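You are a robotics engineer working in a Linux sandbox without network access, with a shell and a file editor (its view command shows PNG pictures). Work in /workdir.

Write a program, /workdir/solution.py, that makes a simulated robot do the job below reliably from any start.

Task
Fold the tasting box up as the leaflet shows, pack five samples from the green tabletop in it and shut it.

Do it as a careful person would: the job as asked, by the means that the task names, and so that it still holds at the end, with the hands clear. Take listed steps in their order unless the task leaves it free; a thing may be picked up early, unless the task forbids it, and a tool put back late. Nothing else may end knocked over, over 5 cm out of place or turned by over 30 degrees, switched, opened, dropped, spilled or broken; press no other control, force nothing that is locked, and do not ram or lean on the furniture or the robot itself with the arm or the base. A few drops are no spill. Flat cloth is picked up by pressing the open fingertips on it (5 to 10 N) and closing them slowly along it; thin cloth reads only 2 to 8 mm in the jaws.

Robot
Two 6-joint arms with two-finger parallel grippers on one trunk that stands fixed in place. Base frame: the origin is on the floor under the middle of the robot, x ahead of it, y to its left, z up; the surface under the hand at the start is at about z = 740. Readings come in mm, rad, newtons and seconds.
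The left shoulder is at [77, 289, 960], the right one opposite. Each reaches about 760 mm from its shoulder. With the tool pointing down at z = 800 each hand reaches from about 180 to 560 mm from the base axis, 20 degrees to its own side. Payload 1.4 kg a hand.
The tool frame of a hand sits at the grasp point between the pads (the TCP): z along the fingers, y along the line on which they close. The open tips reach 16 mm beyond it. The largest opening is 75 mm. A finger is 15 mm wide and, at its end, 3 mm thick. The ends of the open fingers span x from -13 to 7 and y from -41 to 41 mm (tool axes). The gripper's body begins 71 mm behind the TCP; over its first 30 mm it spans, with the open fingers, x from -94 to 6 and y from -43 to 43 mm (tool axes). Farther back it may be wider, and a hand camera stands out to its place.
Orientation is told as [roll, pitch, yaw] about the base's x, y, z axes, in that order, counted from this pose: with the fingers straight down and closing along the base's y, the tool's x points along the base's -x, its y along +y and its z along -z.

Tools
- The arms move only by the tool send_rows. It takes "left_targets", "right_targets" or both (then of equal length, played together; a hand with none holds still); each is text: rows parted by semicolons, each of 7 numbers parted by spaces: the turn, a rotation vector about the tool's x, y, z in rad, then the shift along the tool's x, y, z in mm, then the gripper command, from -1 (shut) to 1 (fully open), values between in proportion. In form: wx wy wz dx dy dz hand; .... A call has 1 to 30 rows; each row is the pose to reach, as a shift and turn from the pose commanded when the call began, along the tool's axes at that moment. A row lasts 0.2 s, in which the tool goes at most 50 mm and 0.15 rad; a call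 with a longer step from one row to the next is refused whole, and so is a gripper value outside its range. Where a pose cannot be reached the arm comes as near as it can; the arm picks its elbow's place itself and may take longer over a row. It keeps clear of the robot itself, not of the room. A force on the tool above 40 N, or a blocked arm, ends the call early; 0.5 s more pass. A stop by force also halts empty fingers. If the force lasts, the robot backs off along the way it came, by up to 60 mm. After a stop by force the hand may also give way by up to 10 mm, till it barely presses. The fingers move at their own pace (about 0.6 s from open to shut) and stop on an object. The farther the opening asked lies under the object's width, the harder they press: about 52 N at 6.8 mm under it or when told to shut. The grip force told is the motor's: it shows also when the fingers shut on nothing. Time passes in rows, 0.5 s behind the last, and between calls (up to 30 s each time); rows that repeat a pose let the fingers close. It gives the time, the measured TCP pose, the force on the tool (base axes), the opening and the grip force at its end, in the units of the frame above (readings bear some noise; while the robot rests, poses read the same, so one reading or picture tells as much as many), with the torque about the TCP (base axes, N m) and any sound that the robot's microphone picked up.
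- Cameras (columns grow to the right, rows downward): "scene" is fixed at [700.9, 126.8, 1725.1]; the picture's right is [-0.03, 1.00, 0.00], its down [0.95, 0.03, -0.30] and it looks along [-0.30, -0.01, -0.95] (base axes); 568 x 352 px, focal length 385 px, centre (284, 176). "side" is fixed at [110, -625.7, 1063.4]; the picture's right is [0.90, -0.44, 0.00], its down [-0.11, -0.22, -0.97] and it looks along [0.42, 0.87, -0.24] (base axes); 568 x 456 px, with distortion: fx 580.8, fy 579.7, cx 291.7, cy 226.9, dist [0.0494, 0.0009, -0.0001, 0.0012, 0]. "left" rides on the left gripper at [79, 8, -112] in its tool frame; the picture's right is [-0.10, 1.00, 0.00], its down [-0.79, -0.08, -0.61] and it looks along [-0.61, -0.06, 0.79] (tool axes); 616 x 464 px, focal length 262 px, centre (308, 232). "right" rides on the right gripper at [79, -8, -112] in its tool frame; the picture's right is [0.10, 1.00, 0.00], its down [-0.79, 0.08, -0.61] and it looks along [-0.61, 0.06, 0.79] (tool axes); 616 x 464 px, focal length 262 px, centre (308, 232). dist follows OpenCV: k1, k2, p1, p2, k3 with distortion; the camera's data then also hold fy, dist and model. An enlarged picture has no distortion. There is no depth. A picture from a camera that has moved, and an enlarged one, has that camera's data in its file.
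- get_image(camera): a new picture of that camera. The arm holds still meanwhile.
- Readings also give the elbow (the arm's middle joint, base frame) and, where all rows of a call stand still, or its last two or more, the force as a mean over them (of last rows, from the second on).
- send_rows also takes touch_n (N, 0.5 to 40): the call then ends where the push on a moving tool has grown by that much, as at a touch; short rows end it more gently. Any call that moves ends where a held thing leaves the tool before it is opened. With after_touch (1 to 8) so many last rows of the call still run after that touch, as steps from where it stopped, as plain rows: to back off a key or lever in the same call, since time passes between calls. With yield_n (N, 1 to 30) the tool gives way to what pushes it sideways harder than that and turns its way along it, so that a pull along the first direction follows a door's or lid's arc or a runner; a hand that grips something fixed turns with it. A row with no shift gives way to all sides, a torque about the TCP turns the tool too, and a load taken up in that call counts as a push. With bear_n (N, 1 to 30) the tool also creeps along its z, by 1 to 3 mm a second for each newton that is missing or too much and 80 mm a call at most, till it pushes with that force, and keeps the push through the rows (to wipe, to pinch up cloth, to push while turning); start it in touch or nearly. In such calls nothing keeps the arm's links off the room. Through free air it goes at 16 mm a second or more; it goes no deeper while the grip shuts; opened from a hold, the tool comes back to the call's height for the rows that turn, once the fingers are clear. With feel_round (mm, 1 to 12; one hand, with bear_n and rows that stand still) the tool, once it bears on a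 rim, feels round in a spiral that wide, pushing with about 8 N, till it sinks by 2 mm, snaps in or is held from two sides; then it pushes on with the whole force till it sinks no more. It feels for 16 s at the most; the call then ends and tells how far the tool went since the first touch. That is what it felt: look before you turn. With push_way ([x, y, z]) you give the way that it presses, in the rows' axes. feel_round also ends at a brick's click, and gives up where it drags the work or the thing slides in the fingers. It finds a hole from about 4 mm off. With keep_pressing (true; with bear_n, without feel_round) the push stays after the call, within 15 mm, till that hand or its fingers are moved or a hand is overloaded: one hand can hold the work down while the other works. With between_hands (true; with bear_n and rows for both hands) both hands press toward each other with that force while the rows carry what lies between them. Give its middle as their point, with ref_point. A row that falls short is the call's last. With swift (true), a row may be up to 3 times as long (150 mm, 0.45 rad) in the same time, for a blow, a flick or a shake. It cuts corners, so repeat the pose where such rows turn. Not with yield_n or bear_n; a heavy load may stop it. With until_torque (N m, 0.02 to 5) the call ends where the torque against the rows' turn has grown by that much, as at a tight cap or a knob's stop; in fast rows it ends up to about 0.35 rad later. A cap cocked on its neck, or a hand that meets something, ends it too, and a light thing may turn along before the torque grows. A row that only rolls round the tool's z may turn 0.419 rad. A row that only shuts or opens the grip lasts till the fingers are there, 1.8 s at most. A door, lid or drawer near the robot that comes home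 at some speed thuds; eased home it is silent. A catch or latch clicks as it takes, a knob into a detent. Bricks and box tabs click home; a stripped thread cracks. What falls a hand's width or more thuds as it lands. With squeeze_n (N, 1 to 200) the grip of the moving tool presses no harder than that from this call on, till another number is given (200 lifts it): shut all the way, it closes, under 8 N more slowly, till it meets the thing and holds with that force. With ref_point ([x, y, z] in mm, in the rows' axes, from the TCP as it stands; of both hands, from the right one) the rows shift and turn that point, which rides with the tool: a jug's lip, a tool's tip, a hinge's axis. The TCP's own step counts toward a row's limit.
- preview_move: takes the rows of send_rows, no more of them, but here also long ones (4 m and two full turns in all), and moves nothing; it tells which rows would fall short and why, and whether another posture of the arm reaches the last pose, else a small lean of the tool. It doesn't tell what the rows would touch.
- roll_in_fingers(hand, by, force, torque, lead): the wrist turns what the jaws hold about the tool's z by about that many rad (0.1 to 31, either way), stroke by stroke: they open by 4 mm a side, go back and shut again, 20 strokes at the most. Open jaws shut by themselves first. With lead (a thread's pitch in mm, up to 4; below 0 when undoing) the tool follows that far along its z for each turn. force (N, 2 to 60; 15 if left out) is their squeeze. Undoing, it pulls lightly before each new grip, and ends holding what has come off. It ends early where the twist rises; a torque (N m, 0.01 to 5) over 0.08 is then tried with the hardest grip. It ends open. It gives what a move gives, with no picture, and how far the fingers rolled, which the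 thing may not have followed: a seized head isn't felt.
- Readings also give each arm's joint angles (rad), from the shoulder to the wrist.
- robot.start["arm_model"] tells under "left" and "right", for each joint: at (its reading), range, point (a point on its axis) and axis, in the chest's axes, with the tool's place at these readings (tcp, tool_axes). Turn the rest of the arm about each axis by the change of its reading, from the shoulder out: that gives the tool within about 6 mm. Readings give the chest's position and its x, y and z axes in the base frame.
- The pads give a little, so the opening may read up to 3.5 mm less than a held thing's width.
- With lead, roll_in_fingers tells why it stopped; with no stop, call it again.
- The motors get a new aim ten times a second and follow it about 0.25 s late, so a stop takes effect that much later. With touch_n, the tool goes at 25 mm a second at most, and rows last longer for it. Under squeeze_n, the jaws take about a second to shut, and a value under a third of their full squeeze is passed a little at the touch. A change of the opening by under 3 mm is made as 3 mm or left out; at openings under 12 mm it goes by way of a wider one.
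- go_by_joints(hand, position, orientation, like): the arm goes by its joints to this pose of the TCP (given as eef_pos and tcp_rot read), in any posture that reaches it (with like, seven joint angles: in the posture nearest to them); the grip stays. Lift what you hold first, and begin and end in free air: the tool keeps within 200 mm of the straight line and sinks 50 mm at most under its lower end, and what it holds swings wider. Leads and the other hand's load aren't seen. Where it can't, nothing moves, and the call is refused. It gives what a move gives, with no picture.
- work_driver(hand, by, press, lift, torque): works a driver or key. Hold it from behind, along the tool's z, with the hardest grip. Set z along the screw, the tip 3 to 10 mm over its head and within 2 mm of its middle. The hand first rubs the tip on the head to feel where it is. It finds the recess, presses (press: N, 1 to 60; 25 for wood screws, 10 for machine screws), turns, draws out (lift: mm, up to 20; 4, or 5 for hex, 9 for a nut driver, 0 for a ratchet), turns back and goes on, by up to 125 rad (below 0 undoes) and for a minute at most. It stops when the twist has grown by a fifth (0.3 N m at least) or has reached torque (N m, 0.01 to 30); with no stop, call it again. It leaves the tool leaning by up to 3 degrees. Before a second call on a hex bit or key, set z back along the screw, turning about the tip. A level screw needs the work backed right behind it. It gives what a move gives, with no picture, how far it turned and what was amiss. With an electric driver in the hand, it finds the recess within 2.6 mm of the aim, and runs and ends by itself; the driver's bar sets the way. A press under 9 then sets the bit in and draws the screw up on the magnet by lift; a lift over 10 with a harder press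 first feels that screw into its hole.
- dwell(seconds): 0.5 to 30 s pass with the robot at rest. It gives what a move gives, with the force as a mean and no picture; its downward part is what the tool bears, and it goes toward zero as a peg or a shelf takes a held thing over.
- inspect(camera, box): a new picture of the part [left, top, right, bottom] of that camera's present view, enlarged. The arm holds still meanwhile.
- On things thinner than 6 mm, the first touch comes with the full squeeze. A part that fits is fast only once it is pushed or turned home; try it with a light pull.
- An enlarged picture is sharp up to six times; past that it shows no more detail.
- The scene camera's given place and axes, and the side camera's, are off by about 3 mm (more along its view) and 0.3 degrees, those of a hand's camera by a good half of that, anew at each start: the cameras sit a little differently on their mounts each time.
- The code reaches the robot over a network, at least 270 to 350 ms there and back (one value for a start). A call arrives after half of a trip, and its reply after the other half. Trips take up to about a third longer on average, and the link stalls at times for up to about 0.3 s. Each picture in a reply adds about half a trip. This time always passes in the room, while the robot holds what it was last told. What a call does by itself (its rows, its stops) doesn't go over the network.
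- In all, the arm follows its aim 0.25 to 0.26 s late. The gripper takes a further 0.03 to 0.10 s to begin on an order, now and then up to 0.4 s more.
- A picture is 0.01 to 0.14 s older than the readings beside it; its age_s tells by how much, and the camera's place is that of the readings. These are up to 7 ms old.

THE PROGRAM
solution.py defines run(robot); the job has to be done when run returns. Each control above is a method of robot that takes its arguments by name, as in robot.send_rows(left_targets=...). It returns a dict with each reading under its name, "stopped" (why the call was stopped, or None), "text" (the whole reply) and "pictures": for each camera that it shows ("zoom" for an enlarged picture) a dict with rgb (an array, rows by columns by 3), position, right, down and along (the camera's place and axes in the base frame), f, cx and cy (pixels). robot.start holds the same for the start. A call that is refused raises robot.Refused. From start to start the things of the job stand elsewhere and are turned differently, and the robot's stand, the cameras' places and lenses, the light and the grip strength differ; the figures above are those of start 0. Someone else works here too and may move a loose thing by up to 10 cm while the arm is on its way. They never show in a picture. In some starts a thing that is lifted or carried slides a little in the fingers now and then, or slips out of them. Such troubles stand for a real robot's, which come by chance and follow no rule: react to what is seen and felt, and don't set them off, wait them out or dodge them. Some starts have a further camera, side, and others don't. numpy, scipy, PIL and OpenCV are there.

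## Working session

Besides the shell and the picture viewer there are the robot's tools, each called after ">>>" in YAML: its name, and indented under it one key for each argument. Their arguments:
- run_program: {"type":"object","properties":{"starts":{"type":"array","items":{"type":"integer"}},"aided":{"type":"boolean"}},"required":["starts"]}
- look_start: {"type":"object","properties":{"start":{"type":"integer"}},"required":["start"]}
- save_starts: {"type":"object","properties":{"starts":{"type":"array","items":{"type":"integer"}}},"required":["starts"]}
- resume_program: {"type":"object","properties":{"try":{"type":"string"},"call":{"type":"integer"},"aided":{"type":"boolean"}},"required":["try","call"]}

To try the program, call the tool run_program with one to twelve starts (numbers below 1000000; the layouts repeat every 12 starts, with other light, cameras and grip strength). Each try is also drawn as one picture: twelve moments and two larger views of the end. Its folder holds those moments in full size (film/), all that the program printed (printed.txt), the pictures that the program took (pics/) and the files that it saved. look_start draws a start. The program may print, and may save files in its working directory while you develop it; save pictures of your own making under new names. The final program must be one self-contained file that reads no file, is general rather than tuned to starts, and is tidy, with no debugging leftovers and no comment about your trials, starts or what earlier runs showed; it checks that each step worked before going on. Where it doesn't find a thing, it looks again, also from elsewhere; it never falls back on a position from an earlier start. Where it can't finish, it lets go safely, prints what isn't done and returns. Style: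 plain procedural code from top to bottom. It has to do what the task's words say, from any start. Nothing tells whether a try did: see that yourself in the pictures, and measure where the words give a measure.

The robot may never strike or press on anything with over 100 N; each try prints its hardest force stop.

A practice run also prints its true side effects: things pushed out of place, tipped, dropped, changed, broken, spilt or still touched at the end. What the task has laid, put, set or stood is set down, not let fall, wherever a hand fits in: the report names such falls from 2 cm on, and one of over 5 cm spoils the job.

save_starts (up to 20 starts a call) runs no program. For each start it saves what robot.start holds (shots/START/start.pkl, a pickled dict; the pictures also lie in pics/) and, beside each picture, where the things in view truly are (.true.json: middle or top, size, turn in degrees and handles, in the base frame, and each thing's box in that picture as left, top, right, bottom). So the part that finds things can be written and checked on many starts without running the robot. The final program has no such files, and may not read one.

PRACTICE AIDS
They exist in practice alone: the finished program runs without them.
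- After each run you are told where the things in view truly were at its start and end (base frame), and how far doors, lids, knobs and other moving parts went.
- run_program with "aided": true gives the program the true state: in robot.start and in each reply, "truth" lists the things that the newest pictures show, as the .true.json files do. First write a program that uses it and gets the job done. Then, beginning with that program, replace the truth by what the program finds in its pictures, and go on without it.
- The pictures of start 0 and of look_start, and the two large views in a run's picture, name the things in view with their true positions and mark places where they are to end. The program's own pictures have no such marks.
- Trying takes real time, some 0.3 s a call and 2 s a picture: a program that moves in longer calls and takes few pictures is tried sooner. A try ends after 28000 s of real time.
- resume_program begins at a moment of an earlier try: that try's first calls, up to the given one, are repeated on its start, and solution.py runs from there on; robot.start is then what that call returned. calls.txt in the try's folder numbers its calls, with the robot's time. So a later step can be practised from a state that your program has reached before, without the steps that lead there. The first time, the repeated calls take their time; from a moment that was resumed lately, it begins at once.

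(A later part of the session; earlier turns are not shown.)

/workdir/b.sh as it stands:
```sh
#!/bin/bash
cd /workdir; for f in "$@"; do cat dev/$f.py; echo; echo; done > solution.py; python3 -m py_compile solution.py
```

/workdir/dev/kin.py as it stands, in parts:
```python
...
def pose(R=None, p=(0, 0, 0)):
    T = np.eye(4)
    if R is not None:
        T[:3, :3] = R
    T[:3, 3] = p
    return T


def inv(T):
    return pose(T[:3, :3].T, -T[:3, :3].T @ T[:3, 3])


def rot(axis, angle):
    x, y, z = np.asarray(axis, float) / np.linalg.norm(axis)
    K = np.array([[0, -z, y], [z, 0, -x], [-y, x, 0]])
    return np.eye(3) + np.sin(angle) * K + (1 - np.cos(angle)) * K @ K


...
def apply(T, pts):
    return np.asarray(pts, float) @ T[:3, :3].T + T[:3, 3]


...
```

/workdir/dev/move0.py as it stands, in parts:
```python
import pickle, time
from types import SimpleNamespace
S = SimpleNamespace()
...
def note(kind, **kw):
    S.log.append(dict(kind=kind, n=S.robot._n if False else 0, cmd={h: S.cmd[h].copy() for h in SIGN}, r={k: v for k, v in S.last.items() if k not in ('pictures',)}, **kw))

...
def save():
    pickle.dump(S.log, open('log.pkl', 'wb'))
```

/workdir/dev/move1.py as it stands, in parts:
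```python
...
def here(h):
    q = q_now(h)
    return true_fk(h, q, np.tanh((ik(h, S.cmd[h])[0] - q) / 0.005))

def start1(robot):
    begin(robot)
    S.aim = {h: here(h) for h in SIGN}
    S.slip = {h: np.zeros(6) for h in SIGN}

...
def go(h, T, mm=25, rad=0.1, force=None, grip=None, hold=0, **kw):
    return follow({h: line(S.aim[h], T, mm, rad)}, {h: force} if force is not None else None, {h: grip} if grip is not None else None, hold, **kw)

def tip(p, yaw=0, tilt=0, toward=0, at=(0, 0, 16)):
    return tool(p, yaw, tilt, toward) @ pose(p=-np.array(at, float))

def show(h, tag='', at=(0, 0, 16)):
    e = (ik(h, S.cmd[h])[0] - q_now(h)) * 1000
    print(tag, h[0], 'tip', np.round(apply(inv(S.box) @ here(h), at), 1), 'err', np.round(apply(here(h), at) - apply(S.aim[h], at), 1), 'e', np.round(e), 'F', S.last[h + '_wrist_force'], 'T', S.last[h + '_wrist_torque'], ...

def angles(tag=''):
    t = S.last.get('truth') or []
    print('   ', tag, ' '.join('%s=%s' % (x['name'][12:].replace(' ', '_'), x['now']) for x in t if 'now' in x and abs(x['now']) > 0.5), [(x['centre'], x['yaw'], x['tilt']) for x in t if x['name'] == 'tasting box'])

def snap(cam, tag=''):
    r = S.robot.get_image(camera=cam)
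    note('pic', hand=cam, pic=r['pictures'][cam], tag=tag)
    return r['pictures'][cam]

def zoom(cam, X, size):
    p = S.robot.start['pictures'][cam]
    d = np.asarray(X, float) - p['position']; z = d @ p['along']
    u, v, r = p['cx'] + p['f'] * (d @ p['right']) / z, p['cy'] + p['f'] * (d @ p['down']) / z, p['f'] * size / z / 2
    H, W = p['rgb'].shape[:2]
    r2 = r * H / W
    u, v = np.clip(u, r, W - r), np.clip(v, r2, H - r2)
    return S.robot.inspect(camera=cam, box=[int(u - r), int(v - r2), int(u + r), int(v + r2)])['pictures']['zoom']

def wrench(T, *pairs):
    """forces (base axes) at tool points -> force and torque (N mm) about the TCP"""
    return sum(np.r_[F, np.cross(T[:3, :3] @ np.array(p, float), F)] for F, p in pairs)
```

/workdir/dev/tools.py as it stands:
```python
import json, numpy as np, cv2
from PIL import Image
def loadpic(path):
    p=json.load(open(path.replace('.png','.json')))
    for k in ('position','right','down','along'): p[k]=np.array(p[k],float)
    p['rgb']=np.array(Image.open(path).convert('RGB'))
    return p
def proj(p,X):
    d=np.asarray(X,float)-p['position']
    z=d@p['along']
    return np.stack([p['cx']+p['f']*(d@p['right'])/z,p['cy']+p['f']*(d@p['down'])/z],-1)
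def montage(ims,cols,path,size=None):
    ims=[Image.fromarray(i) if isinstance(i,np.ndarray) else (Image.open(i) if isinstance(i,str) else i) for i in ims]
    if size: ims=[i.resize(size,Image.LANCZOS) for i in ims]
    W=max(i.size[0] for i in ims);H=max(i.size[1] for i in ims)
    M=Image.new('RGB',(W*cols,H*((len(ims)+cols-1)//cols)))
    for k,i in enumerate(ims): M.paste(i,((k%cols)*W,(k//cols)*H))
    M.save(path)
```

```bash
cd /workdir
python3 - <<'E'
s=open('/workdir/dev/move0.py').read()
s=s.replace("n=S.robot._n if False else 0,","state=copy.deepcopy({k: v for k, v in vars(S).items() if k not in ('robot', 'log', 'last')}),").replace("import pickle, time","import pickle, time, copy, glob")
s+='''
def restore(robot, run):
    L = pickle.load(open(glob.glob('/workdir/runs/%s*/log.pkl' % run)[0], 'rb'))
    e = [e for e in L if e['r']['t'] <= robot.start['t'] + 0.11][-1]
    print('restored at', e['r']['t'], robot.start['t'])
    S.cmd = e['cmd']
    vars(S).update(e.get('state', {}))
'''
open('/workdir/dev/move0.py','w').write(s)
s=open('/workdir/dev/move1.py').read()
s=s.replace("p = S.robot.start['pictures'][cam]","p = pickle.load(open('/workdir/shots/0/start.pkl', 'rb'))['pictures'][cam]")
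open('/workdir/dev/move1.py','w').write(s)
E
cat > dev/exp_a.py <<'E'
def run(robot):
    start1(robot); restore(robot, '009')
    B = S.box = pose(rot([0, 0, 1], np.radians(4.85)), [421.6, 136.8, 740])
    h = 'left'
    try:
        IN, OUT = np.array([0, -37.5, 16]), np.array([0, 37.5, 16])
        def P(u, z, t, w=75): return B @ tip([u, 30, z], -90, t, 0, at=(0, -w / 2, 16))
        def rep(tag):
            w = S.last['left_gripper_width']
            show(h, tag, (0, -w / 2, 16)); print('      out', np.round(apply(inv(B) @ here(h), (0, w / 2, 16)), 1), S.last['left_grasp_force'], end=''); angles()
        go(h, P(80, 12, -2), 10, hold=2, grip=1)
        T = P(80, 3, -2)
        go(h, T, 3, force=wrench(T, ([0, 0, -3], IN), ([0, 0, -3], OUT)), hold=2)
        T = P(80, 0, -2, 72)
        go(h, T, 3, force=wrench(T, ([0, 0, -16], IN), ([0, 0, -4], OUT)), hold=6, grip=-1, squeeze_n=15); rep('squeeze')
        for t in (10, 20, 28, 36, 42):
            w = S.last['left_gripper_width']
            T = P(78, 0, t, w)
            go(h, T, 3, 0.04, force=wrench(T, ([0, 0, -18], (0, -w / 2, 16))), hold=0); rep('t%d' % t)
        zoom('side', apply(B, [120, 0, 30]), 300)
        for t in (30, 20, 10, 0):
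            w = S.last['left_gripper_width']
            T = P(80, 0, t, w)
            go(h, T, 3, 0.04, force=wrench(T, ([0, 0, -6], (0, -w / 2, 16))), hold=0); rep('t%d' % t)
        T = P(94, 3, 0, 6)
        go(h, T, 5, 0.04, hold=5); rep('upright')
        snap('left'); zoom('side', apply(B, [120, 0, 30]), 300)
        go(h, T, hold=6, grip=0.5); rep('open')
        S.last = robot.dwell(seconds=10); angles('10 s')
        zoom('side', apply(B, [120, 0, 30]), 300)
    finally:
        save()
E
./b.sh kin move0 move1 exp_a; tail -3 runs/009*/calls.txt
```

```text
15 29.4 s send_rows
16 40.2 s dwell
17 40.5 s inspect
```

>>> resume_program:
  try: "009_start0"
  call: 16
  aided: true

```text
start 0: the program ran to its end; ended at 85 s after 19 calls; force stops 0; side effects: none; picture: runs/010_start0/film.png
truly, at the start (base frame, mm): tasting box middle [419.0, 137.0, 741.0], turned 5.0 degrees; sample middle [547.0, -97.0, 751.0], turned -93.0 degrees; tasting box inside top [418.0, 139.0, 743.0], turned 5.0 degrees; sample middle [363.0, -113.0, 751.0], turned -84.0 degrees; sample middle [502.0, -109.0, 751.0], turned -87.0 degrees; sample middle [447.0, -107.0, 751.0], turned -86.0 degrees; sample middle [621.0, -152.0, 751.0], turned -75.0 degrees; tasting box left side middle [297.0, 127.0, 741.0], turned to -0.0 degrees (shut 90.0, open 0.0); tasting box left front ear middle [306.0, 24.0, 741.0], turned to -0.0 degrees (shut 90.0, open 0.0); tasting box left back ear middle [288.0, 228.0, 741.0], turned to 0.0 degrees (shut 90.0, open 0.0); tasting box front wall middle [427.0, 35.0, 741.0], turned to -0.0 degrees (shut 90.0, open 0.0); tasting box wall top middle [430.0, 6.0, 741.0], turned to 0.0 degrees (shut 90.0, open 0.0);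 tasting box back wall middle [410.0, 239.0, 741.0], turned to 0.0 degrees (shut 90.0, open 0.0); tasting box inner wall middle [432.0, -22.0, 741.0], turned to 0.0 degrees (shut 90.0, open 0.0); tasting box left lid wing middle [291.0, 329.0, 741.0], turned to 0.0 degrees (shut 90.0, open 0.0); tasting box right side middle [540.0, 147.0, 741.0], turned to -0.0 degrees (shut 90.0, open 0.0)
truly, at the end (base frame, mm): tasting box middle [410.0, 135.0, 741.0], turned 5.0 degrees; sample middle [547.0, -97.0, 751.0], turned -93.0 degrees; tasting box inside top [410.0, 137.0, 743.0], turned 5.0 degrees; sample middle [363.0, -113.0, 751.0], turned -84.0 degrees; sample middle [502.0, -109.0, 751.0], turned -87.0 degrees; sample middle [447.0, -107.0, 751.0], turned -86.0 degrees; sample middle [621.0, -152.0, 751.0], turned -75.0 degrees; tasting box right side middle [530.0, 145.0, 752.0], turned to 24.1 degrees (shut 90.0, open 0.0); tasting box right back ear middle [521.0, 247.0, 752.0], turned to 0.1 degrees (shut 90.0, open 0.0); tasting box right front ear middle [538.0, 43.0, 752.0], turned to 0.0 degrees (shut 90.0, open 0.0); tasting box back wall middle [402.0, 237.0, 742.0], turned to 0.0 degrees (shut 90.0, open 0.0); tasting box front wall middle [419.0, 33.0, 742.0], turned to 0.2 degrees (shut 90.0, open 0.0); tasting box wall top middle [421.0, 4.0, 742.0], turned to -0.0 degrees (shut 90.0, open 0.0); tasting box right lid wing middle [504.0, 346.0, 742.0], turned to 0.0 degrees (shut 90.0, open 0.0); tasting box inner wall middle [424.0, -24.0, 742.0], turned to -0.0 degrees (shut 90.0, open 0.0); box leaflet middle [802.0, 166.0, 873.0], turned -77.0 degrees
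truly, parts that move: tasting box left side turns from 90 (shut) to 0 (open) degrees: -0 at the start, -0 to -0 on the way, -0 at the end; tasting box left front ear turns from 90 (shut) to 0 (open) degrees: -0 at the start, -0 to -0 on the way, -0 at the end; tasting box left back ear turns from 90 (shut) to 0 (open) degrees: 0 at the start, 0 to 0 on the way, 0 at the end; tasting box front wall turns from 90 (shut) to 0 (open) degrees: -0 at the start, -0 to 0.3 on the way, 0.2 at the end; tasting box wall top turns from 90 (shut) to 0 (open) degrees: 0 at the start, 0 to 0 on the way, -0 at the end; tasting box back wall turns from 90 (shut) to 0 (open) degrees: 0 at the start, 0 to 0.2 on the way, 0 at the end; tasting box inner wall turns from 90 (shut) to 0 (open) degrees: 0 at the start, 0 to 0 on the way, -0 at the end; tasting box left lid wing turns from 90 (shut) to 0 (open) degrees: 0 at the start, 0 to 0 on the way, 0 at the end
 23.6] 9.9     right_side=38.9 [([417.0, 136.0, 741.0], 5.0, 0)]
t36 l tip [86.1 27.2 -0.3] err [ 8.2 -2.2 -0.4] e [ 18.  67.  79. 177. -84.  53.] F [7.6, 0.4, 12.7] T [-0.12, 0.3, -0.1] w 47.2
      out [124.1  27.6  27.7] 9.8     right_side=45.5 [([414.0, 135.0, 741.0], 5.0, 0)]
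STOP stopped in row 3 (left hand): the arm was blocked; the commanded pose is now the measured one
{'stops so far': 1, 'stopped in row 3 (left hand)': 'the arm was blocked; the commanded pose is now the measured one'}
t42 l tip [90.  27.   6.2] err [11.8 -2.1  5.8] e [ 20.  84.  74. 224. -97.  54.] F [-0.5, -0.8, 2.2] T [-0.09, 0.28, -0.01] w 46.0
      out [123.3  27.9  38. ] 9.3     right_side=51.9 [([412.0, 135.0, 741.0], 5.0, 0)]
STOP stopped in row 3 (left hand): the held thing left the tool; the commanded pose is now the measured one
{'stops so far': 1, 'stopped in row 3 (left hand)': 'the held thing left the tool; the commanded pose is now the measured one'}
t30 l tip [128.6   9.7  69.7] err [ 39.4 -17.1  63.5] e [ -32.  166. -159.  475. -155.   57.] F [-0.5, 0.7, -3.4] T [-0.09, -0.02, 0.04] w 21.0
      out [141.9  11.   85.9] 0.0     right_side=24.1 [([410.0, 135.0, 741.0], 5.0, 0)]
{'stops so far': 1}
t20 l tip [128.8   9.2  68.6] err [ 40.8 -17.4  65.1] e [ -39.  216. -219.  492. -169.   39.] F [-4.3, 1.5, -1.3] T [0.04, -0.11, -0.01] w 0.5
      out [129.2   9.2  68.9] 0.1     right_side=24.1 [([410.0, 135.0, 741.0], 5.0, 0)]
{'stops so far': 1}
t10 l tip [126.3   4.6  74.6] err [ 48.3 -21.4  74.6] e [ -42.  290. -261.  475. -160.    7.] F [-6.6, 2.9, 0.8] T [0.01, -0.12, 0.0] w 0.5
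      out [126.7   4.6  74.9] 0.0     right_side=24.1 [([410.0, 135.0, 741.0], 5.0, 0)]
{'stops so far': 1}
t0 l tip [132.1   1.7  79.8] err [ 54.3 -23.8  79.8] e [ -42.  363. -332.  482. -145.  -27.] F [-9.3, 3.1, 1.1] T [0.0, -0.11, 0.06] w 0.5
      out [132.5   1.7  80. ] 0.2     right_side=24.1 [([410.0, 135.0, 741.0], 5.0, 0)]
{'stops so far': 1}
upright l tip [137.2   4.2  92.4] err [ 42.4 -22.3  89.4] e [ -48.  391. -423.  496. -116.  -28.] F [-5.6, 1.2, -2.3] T [-0.1, -0.08, -0.03] w 0.5
      out [137.6   4.2  92.6] 0.0     right_side=24.1 [([410.0, 135.0, 741.0], 5.0, 0)]
{'stops so far': 1}
open l tip [112.    3.2  80.3] err [ 45.1 -23.1  77.3] e [ -48.  392. -423.  497. -115.  -29.] F [1.0, -1.0, 0.4] T [-0.03, 0.01, -0.01] w 56.0
      out [162.5   4.2 104.5] 0.1     right_side=24.1 [([410.0, 135.0, 741.0], 5.0, 0)]
    10 s right_side=24.1 [([410.0, 135.0, 741.0], 5.0, 0)]
```

```bash
cd /workdir; head -10 runs/010_start0/printed.txt | cut -c1-200;  python3 - <<'E'
import sys,glob;sys.path.insert(0,'/workdir/dev')
from tools import *
montage(sorted(glob.glob('/workdir/runs/010_start0/pics/*zoom.png'))[-3:-1],2,'/tmp/a.png')
E
```

```text
restored at 29.4 40.2
squeeze l tip [79.6 27.9 -0.7] err [-1.8 -2.3 -0.7] e [ -4. 105.  57. -99. -63.  -7.] F [7.5, -2.5, 19.2] T [0.06, 0.79, 0.08] w 68.8
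      out [148.3  27.6  -3.4] 13.3     right_side=6.5 [([422.0, 137.0, 741.0], 5.0, 0)]
t10 l tip [96.2 25.5  1.1] err [ 8.1 -3.9 -0.7] e [  3.  82.  46.  26. -57.  20.] F [3.3, -0.9, 12.2] T [0.04, 0.4, -0.01] w 47.5
      out [142.7  25.7  11.1] 11.4     right_side=20.3 [([418.0, 136.0, 741.0], 5.0, 0)]
t20 l tip [93.3 26.5  1. ] err [15.5 -2.2  1. ] e [ 15.  71.  70. 116. -74.  55.] F [7.0, 0.1, 12.5] T [-0.04, 0.45, -0.14] w 47.5
      out [137.2  26.6  19.2] 11.1     right_side=31.1 [([418.0, 136.0, 741.0], 5.0, 0)]
t28 l tip [89.4 27.4 -0. ] err [11.6 -1.7 -0. ] e [ 16.  69.  66. 164. -83.  67.] F [8.2, -0.1, 10.7] T [0.08, 0.31, -0.2] w 47.5
      out [130.6  27.5  23.6] 9.9     right_side=38.9 [([417.0, 136.0, 741.0], 5.0, 0)]
t36 l tip [86.1 27.2 -0.3] err [ 8.2 -2.2 -0.4] e [ 18.  67.  79. 177. -84.  53.] F [7.6, 0.4, 12.7] T [-0.12, 0.3, -0.1] w 47.2
```

View /tmp/a.png

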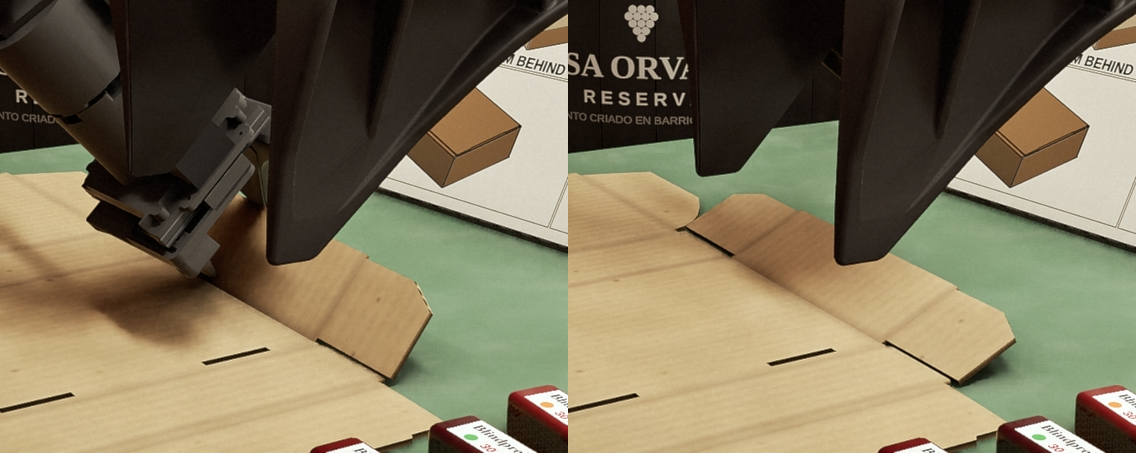

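```bash
cd /workdir; ls; ls dev runs; cat b.sh; cat dev/kin.py dev/move0.py dev/move1.py
```

```text
__pycache__
b.sh
dev
pics
runs
shots
solution.py
start0
dev:
boxmodel.py
dry.py
exp_a.py
exp_id.py
fit0.py
kin.py
move0.py
move1.py
tools.py

runs:
002_start10
003_start0
004_start3
005_start0
006_start0
007_start0
008_start0
009_start0
010_start0
#!/bin/bash
cd /workdir; for f in "$@"; do cat dev/$f.py; echo; echo; done > solution.py; python3 -m py_compile solution.py
import numpy as np
from scipy.spatial.transform import Rotation as Rot

SIGN = {'left': 1.0, 'right': -1.0}
DOWN = np.diag([-1.0, 1.0, -1.0])
Q_LO = np.array([-2.583, -1.536, 0.035, -1.536, 0.035, -2.059])
Q_HI = np.array([3.019, 2.059, 3.054, 1.536, 3.107, 2.059])
Q_REF = np.array([0, 0, np.pi / 2, 0, np.pi / 2, 0])
SHOULDER_Z = 960.0


def pose(R=None, p=(0, 0, 0)):
    T = np.eye(4)
    if R is not None:
        T[:3, :3] = R
    T[:3, 3] = p
    return T


def inv(T):
    return pose(T[:3, :3].T, -T[:3, :3].T @ T[:3, 3])


def rot(axis, angle):
    x, y, z = np.asarray(axis, float) / np.linalg.norm(axis)
    K = np.array([[0, -z, y], [z, 0, -x], [-y, x, 0]])
    return np.eye(3) + np.sin(angle) * K + (1 - np.cos(angle)) * K @ K


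def turn_about(point, axis, angle):
    R = rot(axis, angle)
    point = np.asarray(point, float)
    return pose(R, point - R @ point)


def apply(T, pts):
    return np.asarray(pts, float) @ T[:3, :3].T + T[:3, 3]


def arm_axes(hand):
    s = SIGN[hand]
    y, z = 300 * s, SHOULDER_Z
    points = np.array([[60, y, z], [80, y, z], [80, y, z + 264], [325, y, z + 324], [399, y, z + 324], [399, y, z + 324]])
    axes = np.array([[0, 0, -s], [0, 1, 0], [0, 1, 0], [0, 1, 0], [0, 0, s], [-s, 0, 0]])
    tool = pose(np.array([[0, 0, 1], [0, 1, 0], [-1, 0, 0]]), [565.3, y, z + 280])
    return points, axes, tool


def fk(hand, q, full=False):
    points, axes, tool = arm_axes(hand)
    T = np.eye(4)
    P, A, L = [], [], []
    for p, a, d in zip(points, axes, np.asarray(q) - Q_REF):
        P.append(apply(T, p))
        A.append(T[:3, :3] @ a)
        T = T @ turn_about(p, a, d)
        L.append(T)
    return (T @ tool, np.array(P), np.array(A), L) if full else T @ tool


def jacobian(hand, q):
    T, P, A, _ = fk(hand, q, True)
    return np.vstack([np.cross(A, T[:3, 3] - P).T, A.T])


def ik(hand, T):
    """Elbow-up joint angles for a tool pose, and how far (rad or mm/100) they stay inside the arm's limits."""
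    s = SIGN[hand]
    X, Z = T[:3, 0], T[:3, 2]
    W = T[:3, 3] - 166.3 * Z - 44 * X - [60, 300 * s, SHOULDER_Z]
    az = np.arctan2(W[1], W[0])
    B = rot([0, 0, 1], -az)
    z = B @ Z
    side = np.arcsin(np.clip(z[1], -1, 1))
    pitch = np.arctan2(-z[2], z[0])
    if pitch < -np.pi / 2:
        pitch += 2 * np.pi
    x = rot([0, 0, 1], -side) @ rot([0, 1, 0], -pitch) @ B @ X
    roll = np.arctan2(x[1], -x[2])
    r = np.hypot(W[0], W[1]) - 20 - 74 * np.cos(pitch)
    h = W[2] + 74 * np.sin(pitch)
    a, b, d = 264.0, np.hypot(245, 60), np.hypot(r, h)
    bend = np.arccos(np.clip((d * d - a * a - b * b) / (2 * a * b), -1, 1))
    q2 = np.arctan2(r, h) - np.arctan2(b * np.sin(bend), a + b * np.cos(bend))
    q3 = bend + np.arctan2(60, 245)
    q = np.array([-s * az, q2, q3, pitch - q2 - q3 + np.pi / 2, np.pi / 2 + s * side, -s * roll])
    return q, min((q - Q_LO).min(), (Q_HI - q).min(), (a + b - d) / 100)


def read_pose(r, hand):
    return pose(Rot.from_euler('xyz', r[hand + '_tcp_rot']).as_matrix() @ DOWN, r[hand + '_eef_pos'])


def read_joints(r, hand):
    return np.delete(np.array(r[hand + '_joint angles'], float), 2)
import pickle, time, copy, glob
from types import SimpleNamespace
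S = SimpleNamespace()

def begin(robot):
    S.robot = robot
    S.last = robot.start
    S.cmd = {h: read_pose(robot.start, h) for h in SIGN}
    S.grip = {h: robot.start[h + '_gripper_width'] / 37.5 - 1 for h in SIGN}
    S.grip = {h: float(np.clip(g, -1, 1)) for h, g in S.grip.items()}
    S.log = []

def blend(A, B, f):
    w = Rot.from_matrix(A[:3, :3].T @ B[:3, :3]).as_rotvec()
    return pose(A[:3, :3] @ Rot.from_rotvec(w * f).as_matrix(), A[:3, 3] + f * (B[:3, 3] - A[:3, 3]))

def gap(A, B):
    return np.linalg.norm(A[:3, 3] - B[:3, 3]), Rot.from_matrix(A[:3, :3].T @ B[:3, :3]).magnitude()

def send(paths, grips=None, **kw):
    n = max(len(p) for p in paths.values())
    for k in range(0, n, 30):
        args = {}
        for h, p in paths.items():
            p = (list(p) + [p[-1]] * n)[:n][k:k + 30]
            if grips and h in grips: S.grip[h] = grips[h]
            rows = []
            for T in p:
                D = inv(S.cmd[h]) @ T
                w = Rot.from_matrix(D[:3, :3]).as_rotvec()
                rows.append('%.5f %.5f %.5f %.3f %.3f %.3f %.3f' % (*w, *D[:3, 3], S.grip[h]))
            args[h + '_targets'] = ';'.join(rows)
            S.cmd[h] = p[-1]
        S.last = S.robot.send_rows(**args, **kw)
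        note('rows')
        if S.last['stopped']: print('STOP', S.last['stopped'])
        extra=[k for k in S.last if k not in S.robot.start and 'mean' not in k and 'allow' not in k]
        if extra: print({k:S.last[k] for k in extra})
        if any('out of reach' in k for k in extra): raise RuntimeError('reach')
    return S.last

def note(kind, **kw):
    S.log.append(dict(kind=kind, state=copy.deepcopy({k: v for k, v in vars(S).items() if k not in ('robot', 'log', 'last')}), cmd={h: S.cmd[h].copy() for h in SIGN}, r={k: v for k, v in S.last.items() if k not in ('pictures',)}, **kw))

def line(A, B, mm=30, rad=0.12):
    d, a = gap(A, B)
    n = int(max(1, np.ceil(d / mm), np.ceil(a / rad)))
    return [blend(A, B, (k + 1) / n) for k in range(n)]

def tool(p, yaw=0, tilt=0, toward=0):
    """fingers down, turned by yaw, then tilted so that they point toward the azimuth given (degrees)"""
    a = np.radians(toward)
    R = rot([np.sin(a), -np.cos(a), 0], np.radians(tilt)) @ rot([0, 0, 1], np.radians(yaw)) @ DOWN
    return pose(R, p)

def save():
    pickle.dump(S.log, open('log.pkl', 'wb'))

def restore(robot, run):
    L = pickle.load(open(glob.glob('/workdir/runs/%s*/log.pkl' % run)[0], 'rb'))
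    e = [e for e in L if e['r']['t'] <= robot.start['t'] + 0.11][-1]
    print('restored at', e['r']['t'], robot.start['t'])
    S.cmd = e['cmd']
    vars(S).update(e.get('state', {}))
MASS = [0, 1.47, 0.98, 0.47, 0.4, 0.7]
STIFF = np.array([80, 80, 80, 10, 10, 10.0])
RUB = np.array([4, 22, 17, 9, 9, 9]) / 1000
CAL0 = {'left': [-3.88, -7.77, 14.9, -17.98, -16.78, 17.66, -0.38, 0.28, -17.57, 0, -2.89, -1.21, 0, 1.32, 1.22, 5.15, 20.84, 0, -3.15, -1.87, -1.41, -1.08, -0.6, -0.89, 1.53, -22.85, 1.64, 5.52, 3.17, 4.91],
        'right': [4.76, 3.15, 2.9, -3.28, 19.32, -25.6, -0.22, -1.18, -25.57, 0.87, -1.37, -0.7, 0, 0.63, 0.3, 12.1, 14.05, 0, -3.23, -1.1, 0.05, -0.46, -1.51, -1.72, 0.13, -16.57, 3.93, 1.92, 5.16, 4.58]}

def delta(x):
    return pose(Rot.from_rotvec(x[:3]).as_matrix(), x[3:6])

def grav(h, q):
    T, P, A, L = fk(h, q, True)
    coms = [P[0], (P[1] + P[2]) / 2, (P[2] + P[3]) / 2, (P[3] + P[4]) / 2, P[4] + 10 * T[:3, 2], P[4] + 80 * T[:3, 2]]
    return np.array([sum(np.cross(coms[k] - P[j], [0, 0, -9.81 * MASS[k] / 1000]) @ A[j] for k in range(j, 6)) for j in range(6)])

def true_fk(h, q, s=0):
    x = np.array(CAL0[h])
    T = fk(h, q + (x[:6] + x[12:18] * grav(h, q) + x[18:24] * s) / 1000)
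    return pose(p=[400, 100, 740]) @ delta(np.r_[x[24:27] / 1000, x[27:30]]) @ pose(p=[-400, -100, -740]) @ T @ delta([0, 0, x[8] / 1000, 0, 0, 0])

def joints_for(h, T):
    R = T
    for _ in range(3):
        q, m = ik(h, R)
        R = R @ inv(true_fk(h, q)) @ T
    return ik(h, R)

def q_now(h):
    return ik(h, read_pose(S.last, h))[0]

def here(h):
    q = q_now(h)
    return true_fk(h, q, np.tanh((ik(h, S.cmd[h])[0] - q) / 0.005))

def start1(robot):
    begin(robot)
    S.aim = {h: here(h) for h in SIGN}
    S.slip = {h: np.zeros(6) for h in SIGN}

def follow(paths, forces=None, grips=None, hold=0, **kw):
    out = {}
    for h, path in paths.items():
        prev = joints_for(h, S.aim[h])[0]
        rows = []
        for k, T in enumerate(path):
            q, m = joints_for(h, T)
            assert m > 0, (h, q, m)
            S.slip[h] = np.clip(S.slip[h] + (q - prev) / 0.004, -1, 1)
            prev = q
            c = q + RUB * S.slip[h]
            if forces and h in forces:
                F = np.array(forces[h], float); F = F[k] if F.ndim > 1 else F
                F = np.r_[F, np.zeros(6 - len(F))]
                c = c + jacobian(h, q).T @ F / 1000 / STIFF
            last = rows[-1] if rows else S.cmd[h]
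            rows += line(last, fk(h, c), 48, 0.145)
        S.aim[h] = path[-1]
        out[h] = rows + [rows[-1]] * hold
    return send(out, grips, **kw)

def go(h, T, mm=25, rad=0.1, force=None, grip=None, hold=0, **kw):
    return follow({h: line(S.aim[h], T, mm, rad)}, {h: force} if force is not None else None, {h: grip} if grip is not None else None, hold, **kw)

def tip(p, yaw=0, tilt=0, toward=0, at=(0, 0, 16)):
    return tool(p, yaw, tilt, toward) @ pose(p=-np.array(at, float))

def show(h, tag='', at=(0, 0, 16)):
    e = (ik(h, S.cmd[h])[0] - q_now(h)) * 1000
    print(tag, h[0], 'tip', np.round(apply(inv(S.box) @ here(h), at), 1), 'err', np.round(apply(here(h), at) - apply(S.aim[h], at), 1), 'e', np.round(e), 'F', S.last[h + '_wrist_force'], 'T', S.last[h + '_wrist_torque'], 'w', S.last[h + '_gripper_width'])

def angles(tag=''):
    t = S.last.get('truth') or []
    print('   ', tag, ' '.join('%s=%s' % (x['name'][12:].replace(' ', '_'), x['now']) for x in t if 'now' in x and abs(x['now']) > 0.5), [(x['centre'], x['yaw'], x['tilt']) for x in t if x['name'] == 'tasting box'])

def snap(cam, tag=''):
    r = S.robot.get_image(camera=cam)
    note('pic', hand=cam, pic=r['pictures'][cam], tag=tag)
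    return r['pictures'][cam]

def zoom(cam, X, size):
    p = pickle.load(open('/workdir/shots/0/start.pkl', 'rb'))['pictures'][cam]
    d = np.asarray(X, float) - p['position']; z = d @ p['along']
    u, v, r = p['cx'] + p['f'] * (d @ p['right']) / z, p['cy'] + p['f'] * (d @ p['down']) / z, p['f'] * size / z / 2
    H, W = p['rgb'].shape[:2]
    r2 = r * H / W
    u, v = np.clip(u, r, W - r), np.clip(v, r2, H - r2)
    return S.robot.inspect(camera=cam, box=[int(u - r), int(v - r2), int(u + r), int(v + r2)])['pictures']['zoom']

def wrench(T, *pairs):
    """forces (base axes) at tool points -> force and torque (N mm) about the TCP"""
    return sum(np.r_[F, np.cross(T[:3, :3] @ np.array(p, float), F)] for F, p in pairs)
```

```bash
cd /workdir; cat dev/boxmodel.py dev/fit0.py dev/tools.py dev/dry.py; cat dev/exp_a.py
```

```text
CARD = 3.0


def mirrored(points):
    return points + [(-u, v) for u, v in points[::-1]]


def make_panels():
    """name: (parent, a point of the crease, the crease's axis, outline), all in the flat blank's frame."""
    panels = {
        'floor': (None, None, None, mirrored([(96.5, -76.5), (96.5, 76.5)])),
        'front': ('floor', (0, -76.5), (-1, 0), mirrored([(96.5, -76.5), (97.6, -82), (97.6, -127.5)])),
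        'top': ('front', (0, -127.5), (-1, 0), mirrored([(93.6, -127.5), (93.6, -134.3)])),
        'inner': ('top', (0, -134.3), (-1, 0), mirrored([(93.5, -134.3), (90.7, -182.5), (70.5, -182.5), (68.8, -185.4), (37.2, -185.4), (35.5, -182.5)])),
        'back': ('floor', (0, 76.5), (1, 0), mirrored([(96.3, 76.5), (96.3, 127.7)])),
        'lid': ('back', (0, 127.7), (1, 0), mirrored([(92.2, 127.7), (92.2, 270.2)])),
        'flap': ('lid', (0, 270.2), (1, 0), mirrored([(86.8, 270.2), (75.3, 312.4)])),
    }
    for end, s in (('near', -1), ('far', 1)):
        def flip(points):
            return [(s * u, v) for u, v in points]
        ear = [(99.5, 73.3), (145.3, 73.3), (145.3, 112.5), (135.2, 131.8), (99.5, 131.8)]
        panels[end + ' side'] = ('floor', (s * 96.5, 0), (0, -s), flip([(96.5, -73.3), (147.3, -73.3), (147.3, 73.3), (96.5, 73.3)]))
        panels[end + ' front ear'] = (end + ' side', (0, -73.3), (-1, 0), flip([(u, -v) for u, v in ear]))
        panels[end + ' back ear'] = (end + ' side', (0, 73.3), (1, 0), flip(ear))
        panels[end + ' wing'] = ('lid', (s * 92.2, 0), (0, -s), flip([(92.2, 134), (100.5, 135.5), (109, 141), (117.5, 151), (126, 164), (134.6, 180.7), (134.6, 246.7), (92.2, 263)]))
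    return panels


PANELS = make_panels()
SLOTS = [[(s * 35, -71.8), (s * 71.3, -71.8), (s * 71.3, -67.3), (s * 35, -67.3)] for s in (-1, 1)]


def panel_poses(angles):
    """The pose of each panel in the floor's frame, for fold angles in degrees."""
    poses = {'floor': np.eye(4)}
    for name, (parent, point, axis, _) in PANELS.items():
        if parent:
            poses[name] = poses[parent] @ turn_about((*point, 0), (*axis, 0), np.radians(angles.get(name, 0.0)))
    return poses
import cv2
from scipy import ndimage
from scipy.optimize import least_squares

def cam_pose(pic):
    return pose(Rot.from_matrix(np.c_[pic['right'], pic['down'], pic['along']]).as_matrix(), pic['position'])

def project(pic, Xc):
    z = np.maximum(Xc[..., 2], 1.0)
    return np.stack([pic['cx'] - 0.5 + pic['f'] * Xc[..., 0] / z, pic['cy'] - 0.5 + pic['f'] * Xc[..., 1] / z], -1)

def flat_edges(step=5):
    P, N = [], []
    polys = [np.array(p[3], np.float32) for p in PANELS.values()]
    for k, poly in enumerate(polys + [np.array(s, np.float32) for s in SLOTS]):
        hole = k >= len(polys)
        for a, b in zip(poly, np.roll(poly, -1, 0)):
            L = np.linalg.norm(b - a)
            if L < 5: continue
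            t = (b - a) / L; n = np.array([t[1], -t[0]])
            if (cv2.pointPolygonTest(poly, tuple(map(float, (a + b) / 2 + 0.3 * n)), False) > 0) != hole: n = -n
            m = max(1, int(L / step))
            for i in range(m):
                p = a + (b - a) * (i + .5) / m
                if hole or not any(cv2.pointPolygonTest(q, tuple(map(float, p + 1.0 * n)), False) >= 0 for q in polys):
                    P.append([*p, 1.5]); N.append([*n, 0])
    return np.array(P), np.array(N)

def delta(x):
    return pose(Rot.from_rotvec(x[:3]).as_matrix(), x[3:6])

def fit_flat(pic, T, mask, EP, EN, ranges=(30, 20, 12, 8, 5, 3, 3, 2)):
    """T: box in camera frame"""
    img = cv2.GaussianBlur(pic['rgb'].astype(np.float32), (0, 0), 0.7)
    feat = img[..., 0] * 0.8 + img[..., 1] * 0.3 - img[..., 2] * 0.5
    H, W = feat.shape
    for R in ranges:
        Xc = apply(T, EP); uv = project(pic, Xc)
        tang = np.cross(EN, [0, 0, 1])
        t = project(pic, apply(T, EP + tang)) - uv; t /= np.linalg.norm(t, axis=1, keepdims=True) + 1e-9
        n = np.c_[t[:, 1], -t[:, 0]]
        n *= np.sign(((project(pic, apply(T, EP + EN)) - uv) * n).sum(1))[:, None]
        ok = (Xc[:, 2] > 20) & (uv[:, 0] > 3) & (uv[:, 0] < W - 4) & (uv[:, 1] > 3) & (uv[:, 1] < H - 4)
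        s = np.arange(-R - 1, R + 1.01, 0.5)
        g = uv[ok, None] + s[None, :, None] * n[ok, None]
        prof = ndimage.map_coordinates(feat, [g[..., 1], g[..., 0]], order=1, mode='nearest')
        bad = ndimage.map_coordinates(mask.astype(np.float32), [g[..., 1], g[..., 0]], order=0, mode='nearest') > 0
        d = prof[:, :-4] - prof[:, 4:]; d[bad[:, 2:-2]] = 0
        k = np.clip(d.argmax(1), 1, d.shape[1] - 2); i = np.arange(len(k))
        den = d[i, k - 1] - 2 * d[i, k] + d[i, k + 1]
        off = s[k + 2] + 0.5 * np.clip(0.5 * (d[i, k - 1] - d[i, k + 1]) / np.minimum(den, -1e-6), -1, 1)
        good = (d[i, k] > 10) & ~bad[:, bad.shape[1] // 2]
        P, nn, tgt = EP[ok][good], n[ok][good], (uv[ok] + off[:, None] * n[ok])[good]
        if len(P) < 20: return T, 99, 0, None
        f = lambda x: ((project(pic, apply(delta(x) @ T, P)) - tgt) * nn).sum(1)
        sol = least_squares(lambda x: np.r_[f(x), x[:3] * 10, x[3:] / 30], np.zeros(6), loss='cauchy', f_scale=max(0.5, R / 6), x_scale=[.01] * 3 + [1] * 3)
        T = delta(sol.x) @ T
    r = sol.fun[:-6]
    inl = np.abs(r) < 1
    return T, np.sqrt(np.mean(r[inl] ** 2)), inl.sum(), (P[inl], nn[inl], tgt[inl], r[inl], len(r))
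import json, numpy as np, cv2
from PIL import Image
def loadpic(path):
    p=json.load(open(path.replace('.png','.json')))
    for k in ('position','right','down','along'): p[k]=np.array(p[k],float)
    p['rgb']=np.array(Image.open(path).convert('RGB'))
    return p
def proj(p,X):
    d=np.asarray(X,float)-p['position']
    z=d@p['along']
    return np.stack([p['cx']+p['f']*(d@p['right'])/z,p['cy']+p['f']*(d@p['down'])/z],-1)
def montage(ims,cols,path,size=None):
    ims=[Image.fromarray(i) if isinstance(i,np.ndarray) else (Image.open(i) if isinstance(i,str) else i) for i in ims]
    if size: ims=[i.resize(size,Image.LANCZOS) for i in ims]
    W=max(i.size[0] for i in ims);H=max(i.size[1] for i in ims)
    M=Image.new('RGB',(W*cols,H*((len(ims)+cols-1)//cols)))
    for k,i in enumerate(ims): M.paste(i,((k%cols)*W,(k//cols)*H))
    M.save(path)
# dry run of solution.py against a perfect arm, to catch errors and reach problems
import sys,pickle,numpy as np
sys.path.insert(0,'/workdir');sys.path.insert(0,'/workdir/dev')
import os;os.chdir('/tmp')
from kin import *
import solution
class Fake:
    class Refused(Exception): pass
    def __init__(s,n):
        s.start=pickle.load(open(f'/workdir/shots/{n}/start.pkl','rb'));s.T={h:read_pose(s.start,h) for h in SIGN};s.t=0;s.n=0
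    def reply(s):
        r=dict(s.start);r['t']=s.t;s.n+=1
        for h in SIGN:
            r[h+'_eef_pos']=s.T[h][:3,3].tolist();r[h+'_tcp_rot']=Rot.from_matrix(s.T[h][:3,:3]@DOWN).as_euler('xyz').tolist()
        r['pictures']=dict(r['pictures'],zoom=r['pictures']['scene'])
        return r
    def send_rows(s,**k):
        for h in SIGN:
            if h+'_targets' in k:
                rows=[np.array(x.split(),float) for x in k[h+'_targets'].split(';')];prev=np.eye(4)
                for x in rows:
                    D=pose(Rot.from_rotvec(x[:3]).as_matrix(),x[3:6]);E=inv(prev)@D;prev=D
                    assert np.linalg.norm(E[:3,3])<=50 and Rot.from_matrix(E[:3,:3]).magnitude()<=.15,'step'
                s.T[h]=s.T[h]@D
        s.t+=.2*len(rows)+.85
        return s.reply()
    def __getattr__(s,n): return lambda **k:s.reply()
f=Fake(int(sys.argv[1]));solution.run(f);print('time',f.t,'calls',f.n)
def run(robot):
    start1(robot); restore(robot, '009')
    B = S.box = pose(rot([0, 0, 1], np.radians(4.85)), [421.6, 136.8, 740])
    h = 'left'
    try:
        IN, OUT = np.array([0, -37.5, 16]), np.array([0, 37.5, 16])
        def P(u, z, t, w=75): return B @ tip([u, 30, z], -90, t, 0, at=(0, -w / 2, 16))
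        def rep(tag):
            w = S.last['left_gripper_width']
            show(h, tag, (0, -w / 2, 16)); print('      out', np.round(apply(inv(B) @ here(h), (0, w / 2, 16)), 1), S.last['left_grasp_force'], end=''); angles()
        go(h, P(80, 12, -2), 10, hold=2, grip=1)
        T = P(80, 3, -2)
        go(h, T, 3, force=wrench(T, ([0, 0, -3], IN), ([0, 0, -3], OUT)), hold=2)
        T = P(80, 0, -2, 72)
        go(h, T, 3, force=wrench(T, ([0, 0, -16], IN), ([0, 0, -4], OUT)), hold=6, grip=-1, squeeze_n=15); rep('squeeze')
        for t in (10, 20, 28, 36, 42):
            w = S.last['left_gripper_width']
            T = P(78, 0, t, w)
            go(h, T, 3, 0.04, force=wrench(T, ([0, 0, -18], (0, -w / 2, 16))), hold=0); rep('t%d' % t)
        zoom('side', apply(B, [120, 0, 30]), 300)
        for t in (30, 20, 10, 0):
            w = S.last['left_gripper_width']
            T = P(80, 0, t, w)
            go(h, T, 3, 0.04, force=wrench(T, ([0, 0, -6], (0, -w / 2, 16))), hold=0); rep('t%d' % t)
        T = P(94, 3, 0, 6)
        go(h, T, 5, 0.04, hold=5); rep('upright')
        snap('left'); zoom('side', apply(B, [120, 0, 30]), 300)
        go(h, T, hold=6, grip=0.5); rep('open')
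        S.last = robot.dwell(seconds=10); angles('10 s')
        zoom('side', apply(B, [120, 0, 30]), 300)
    finally:
        save()
```

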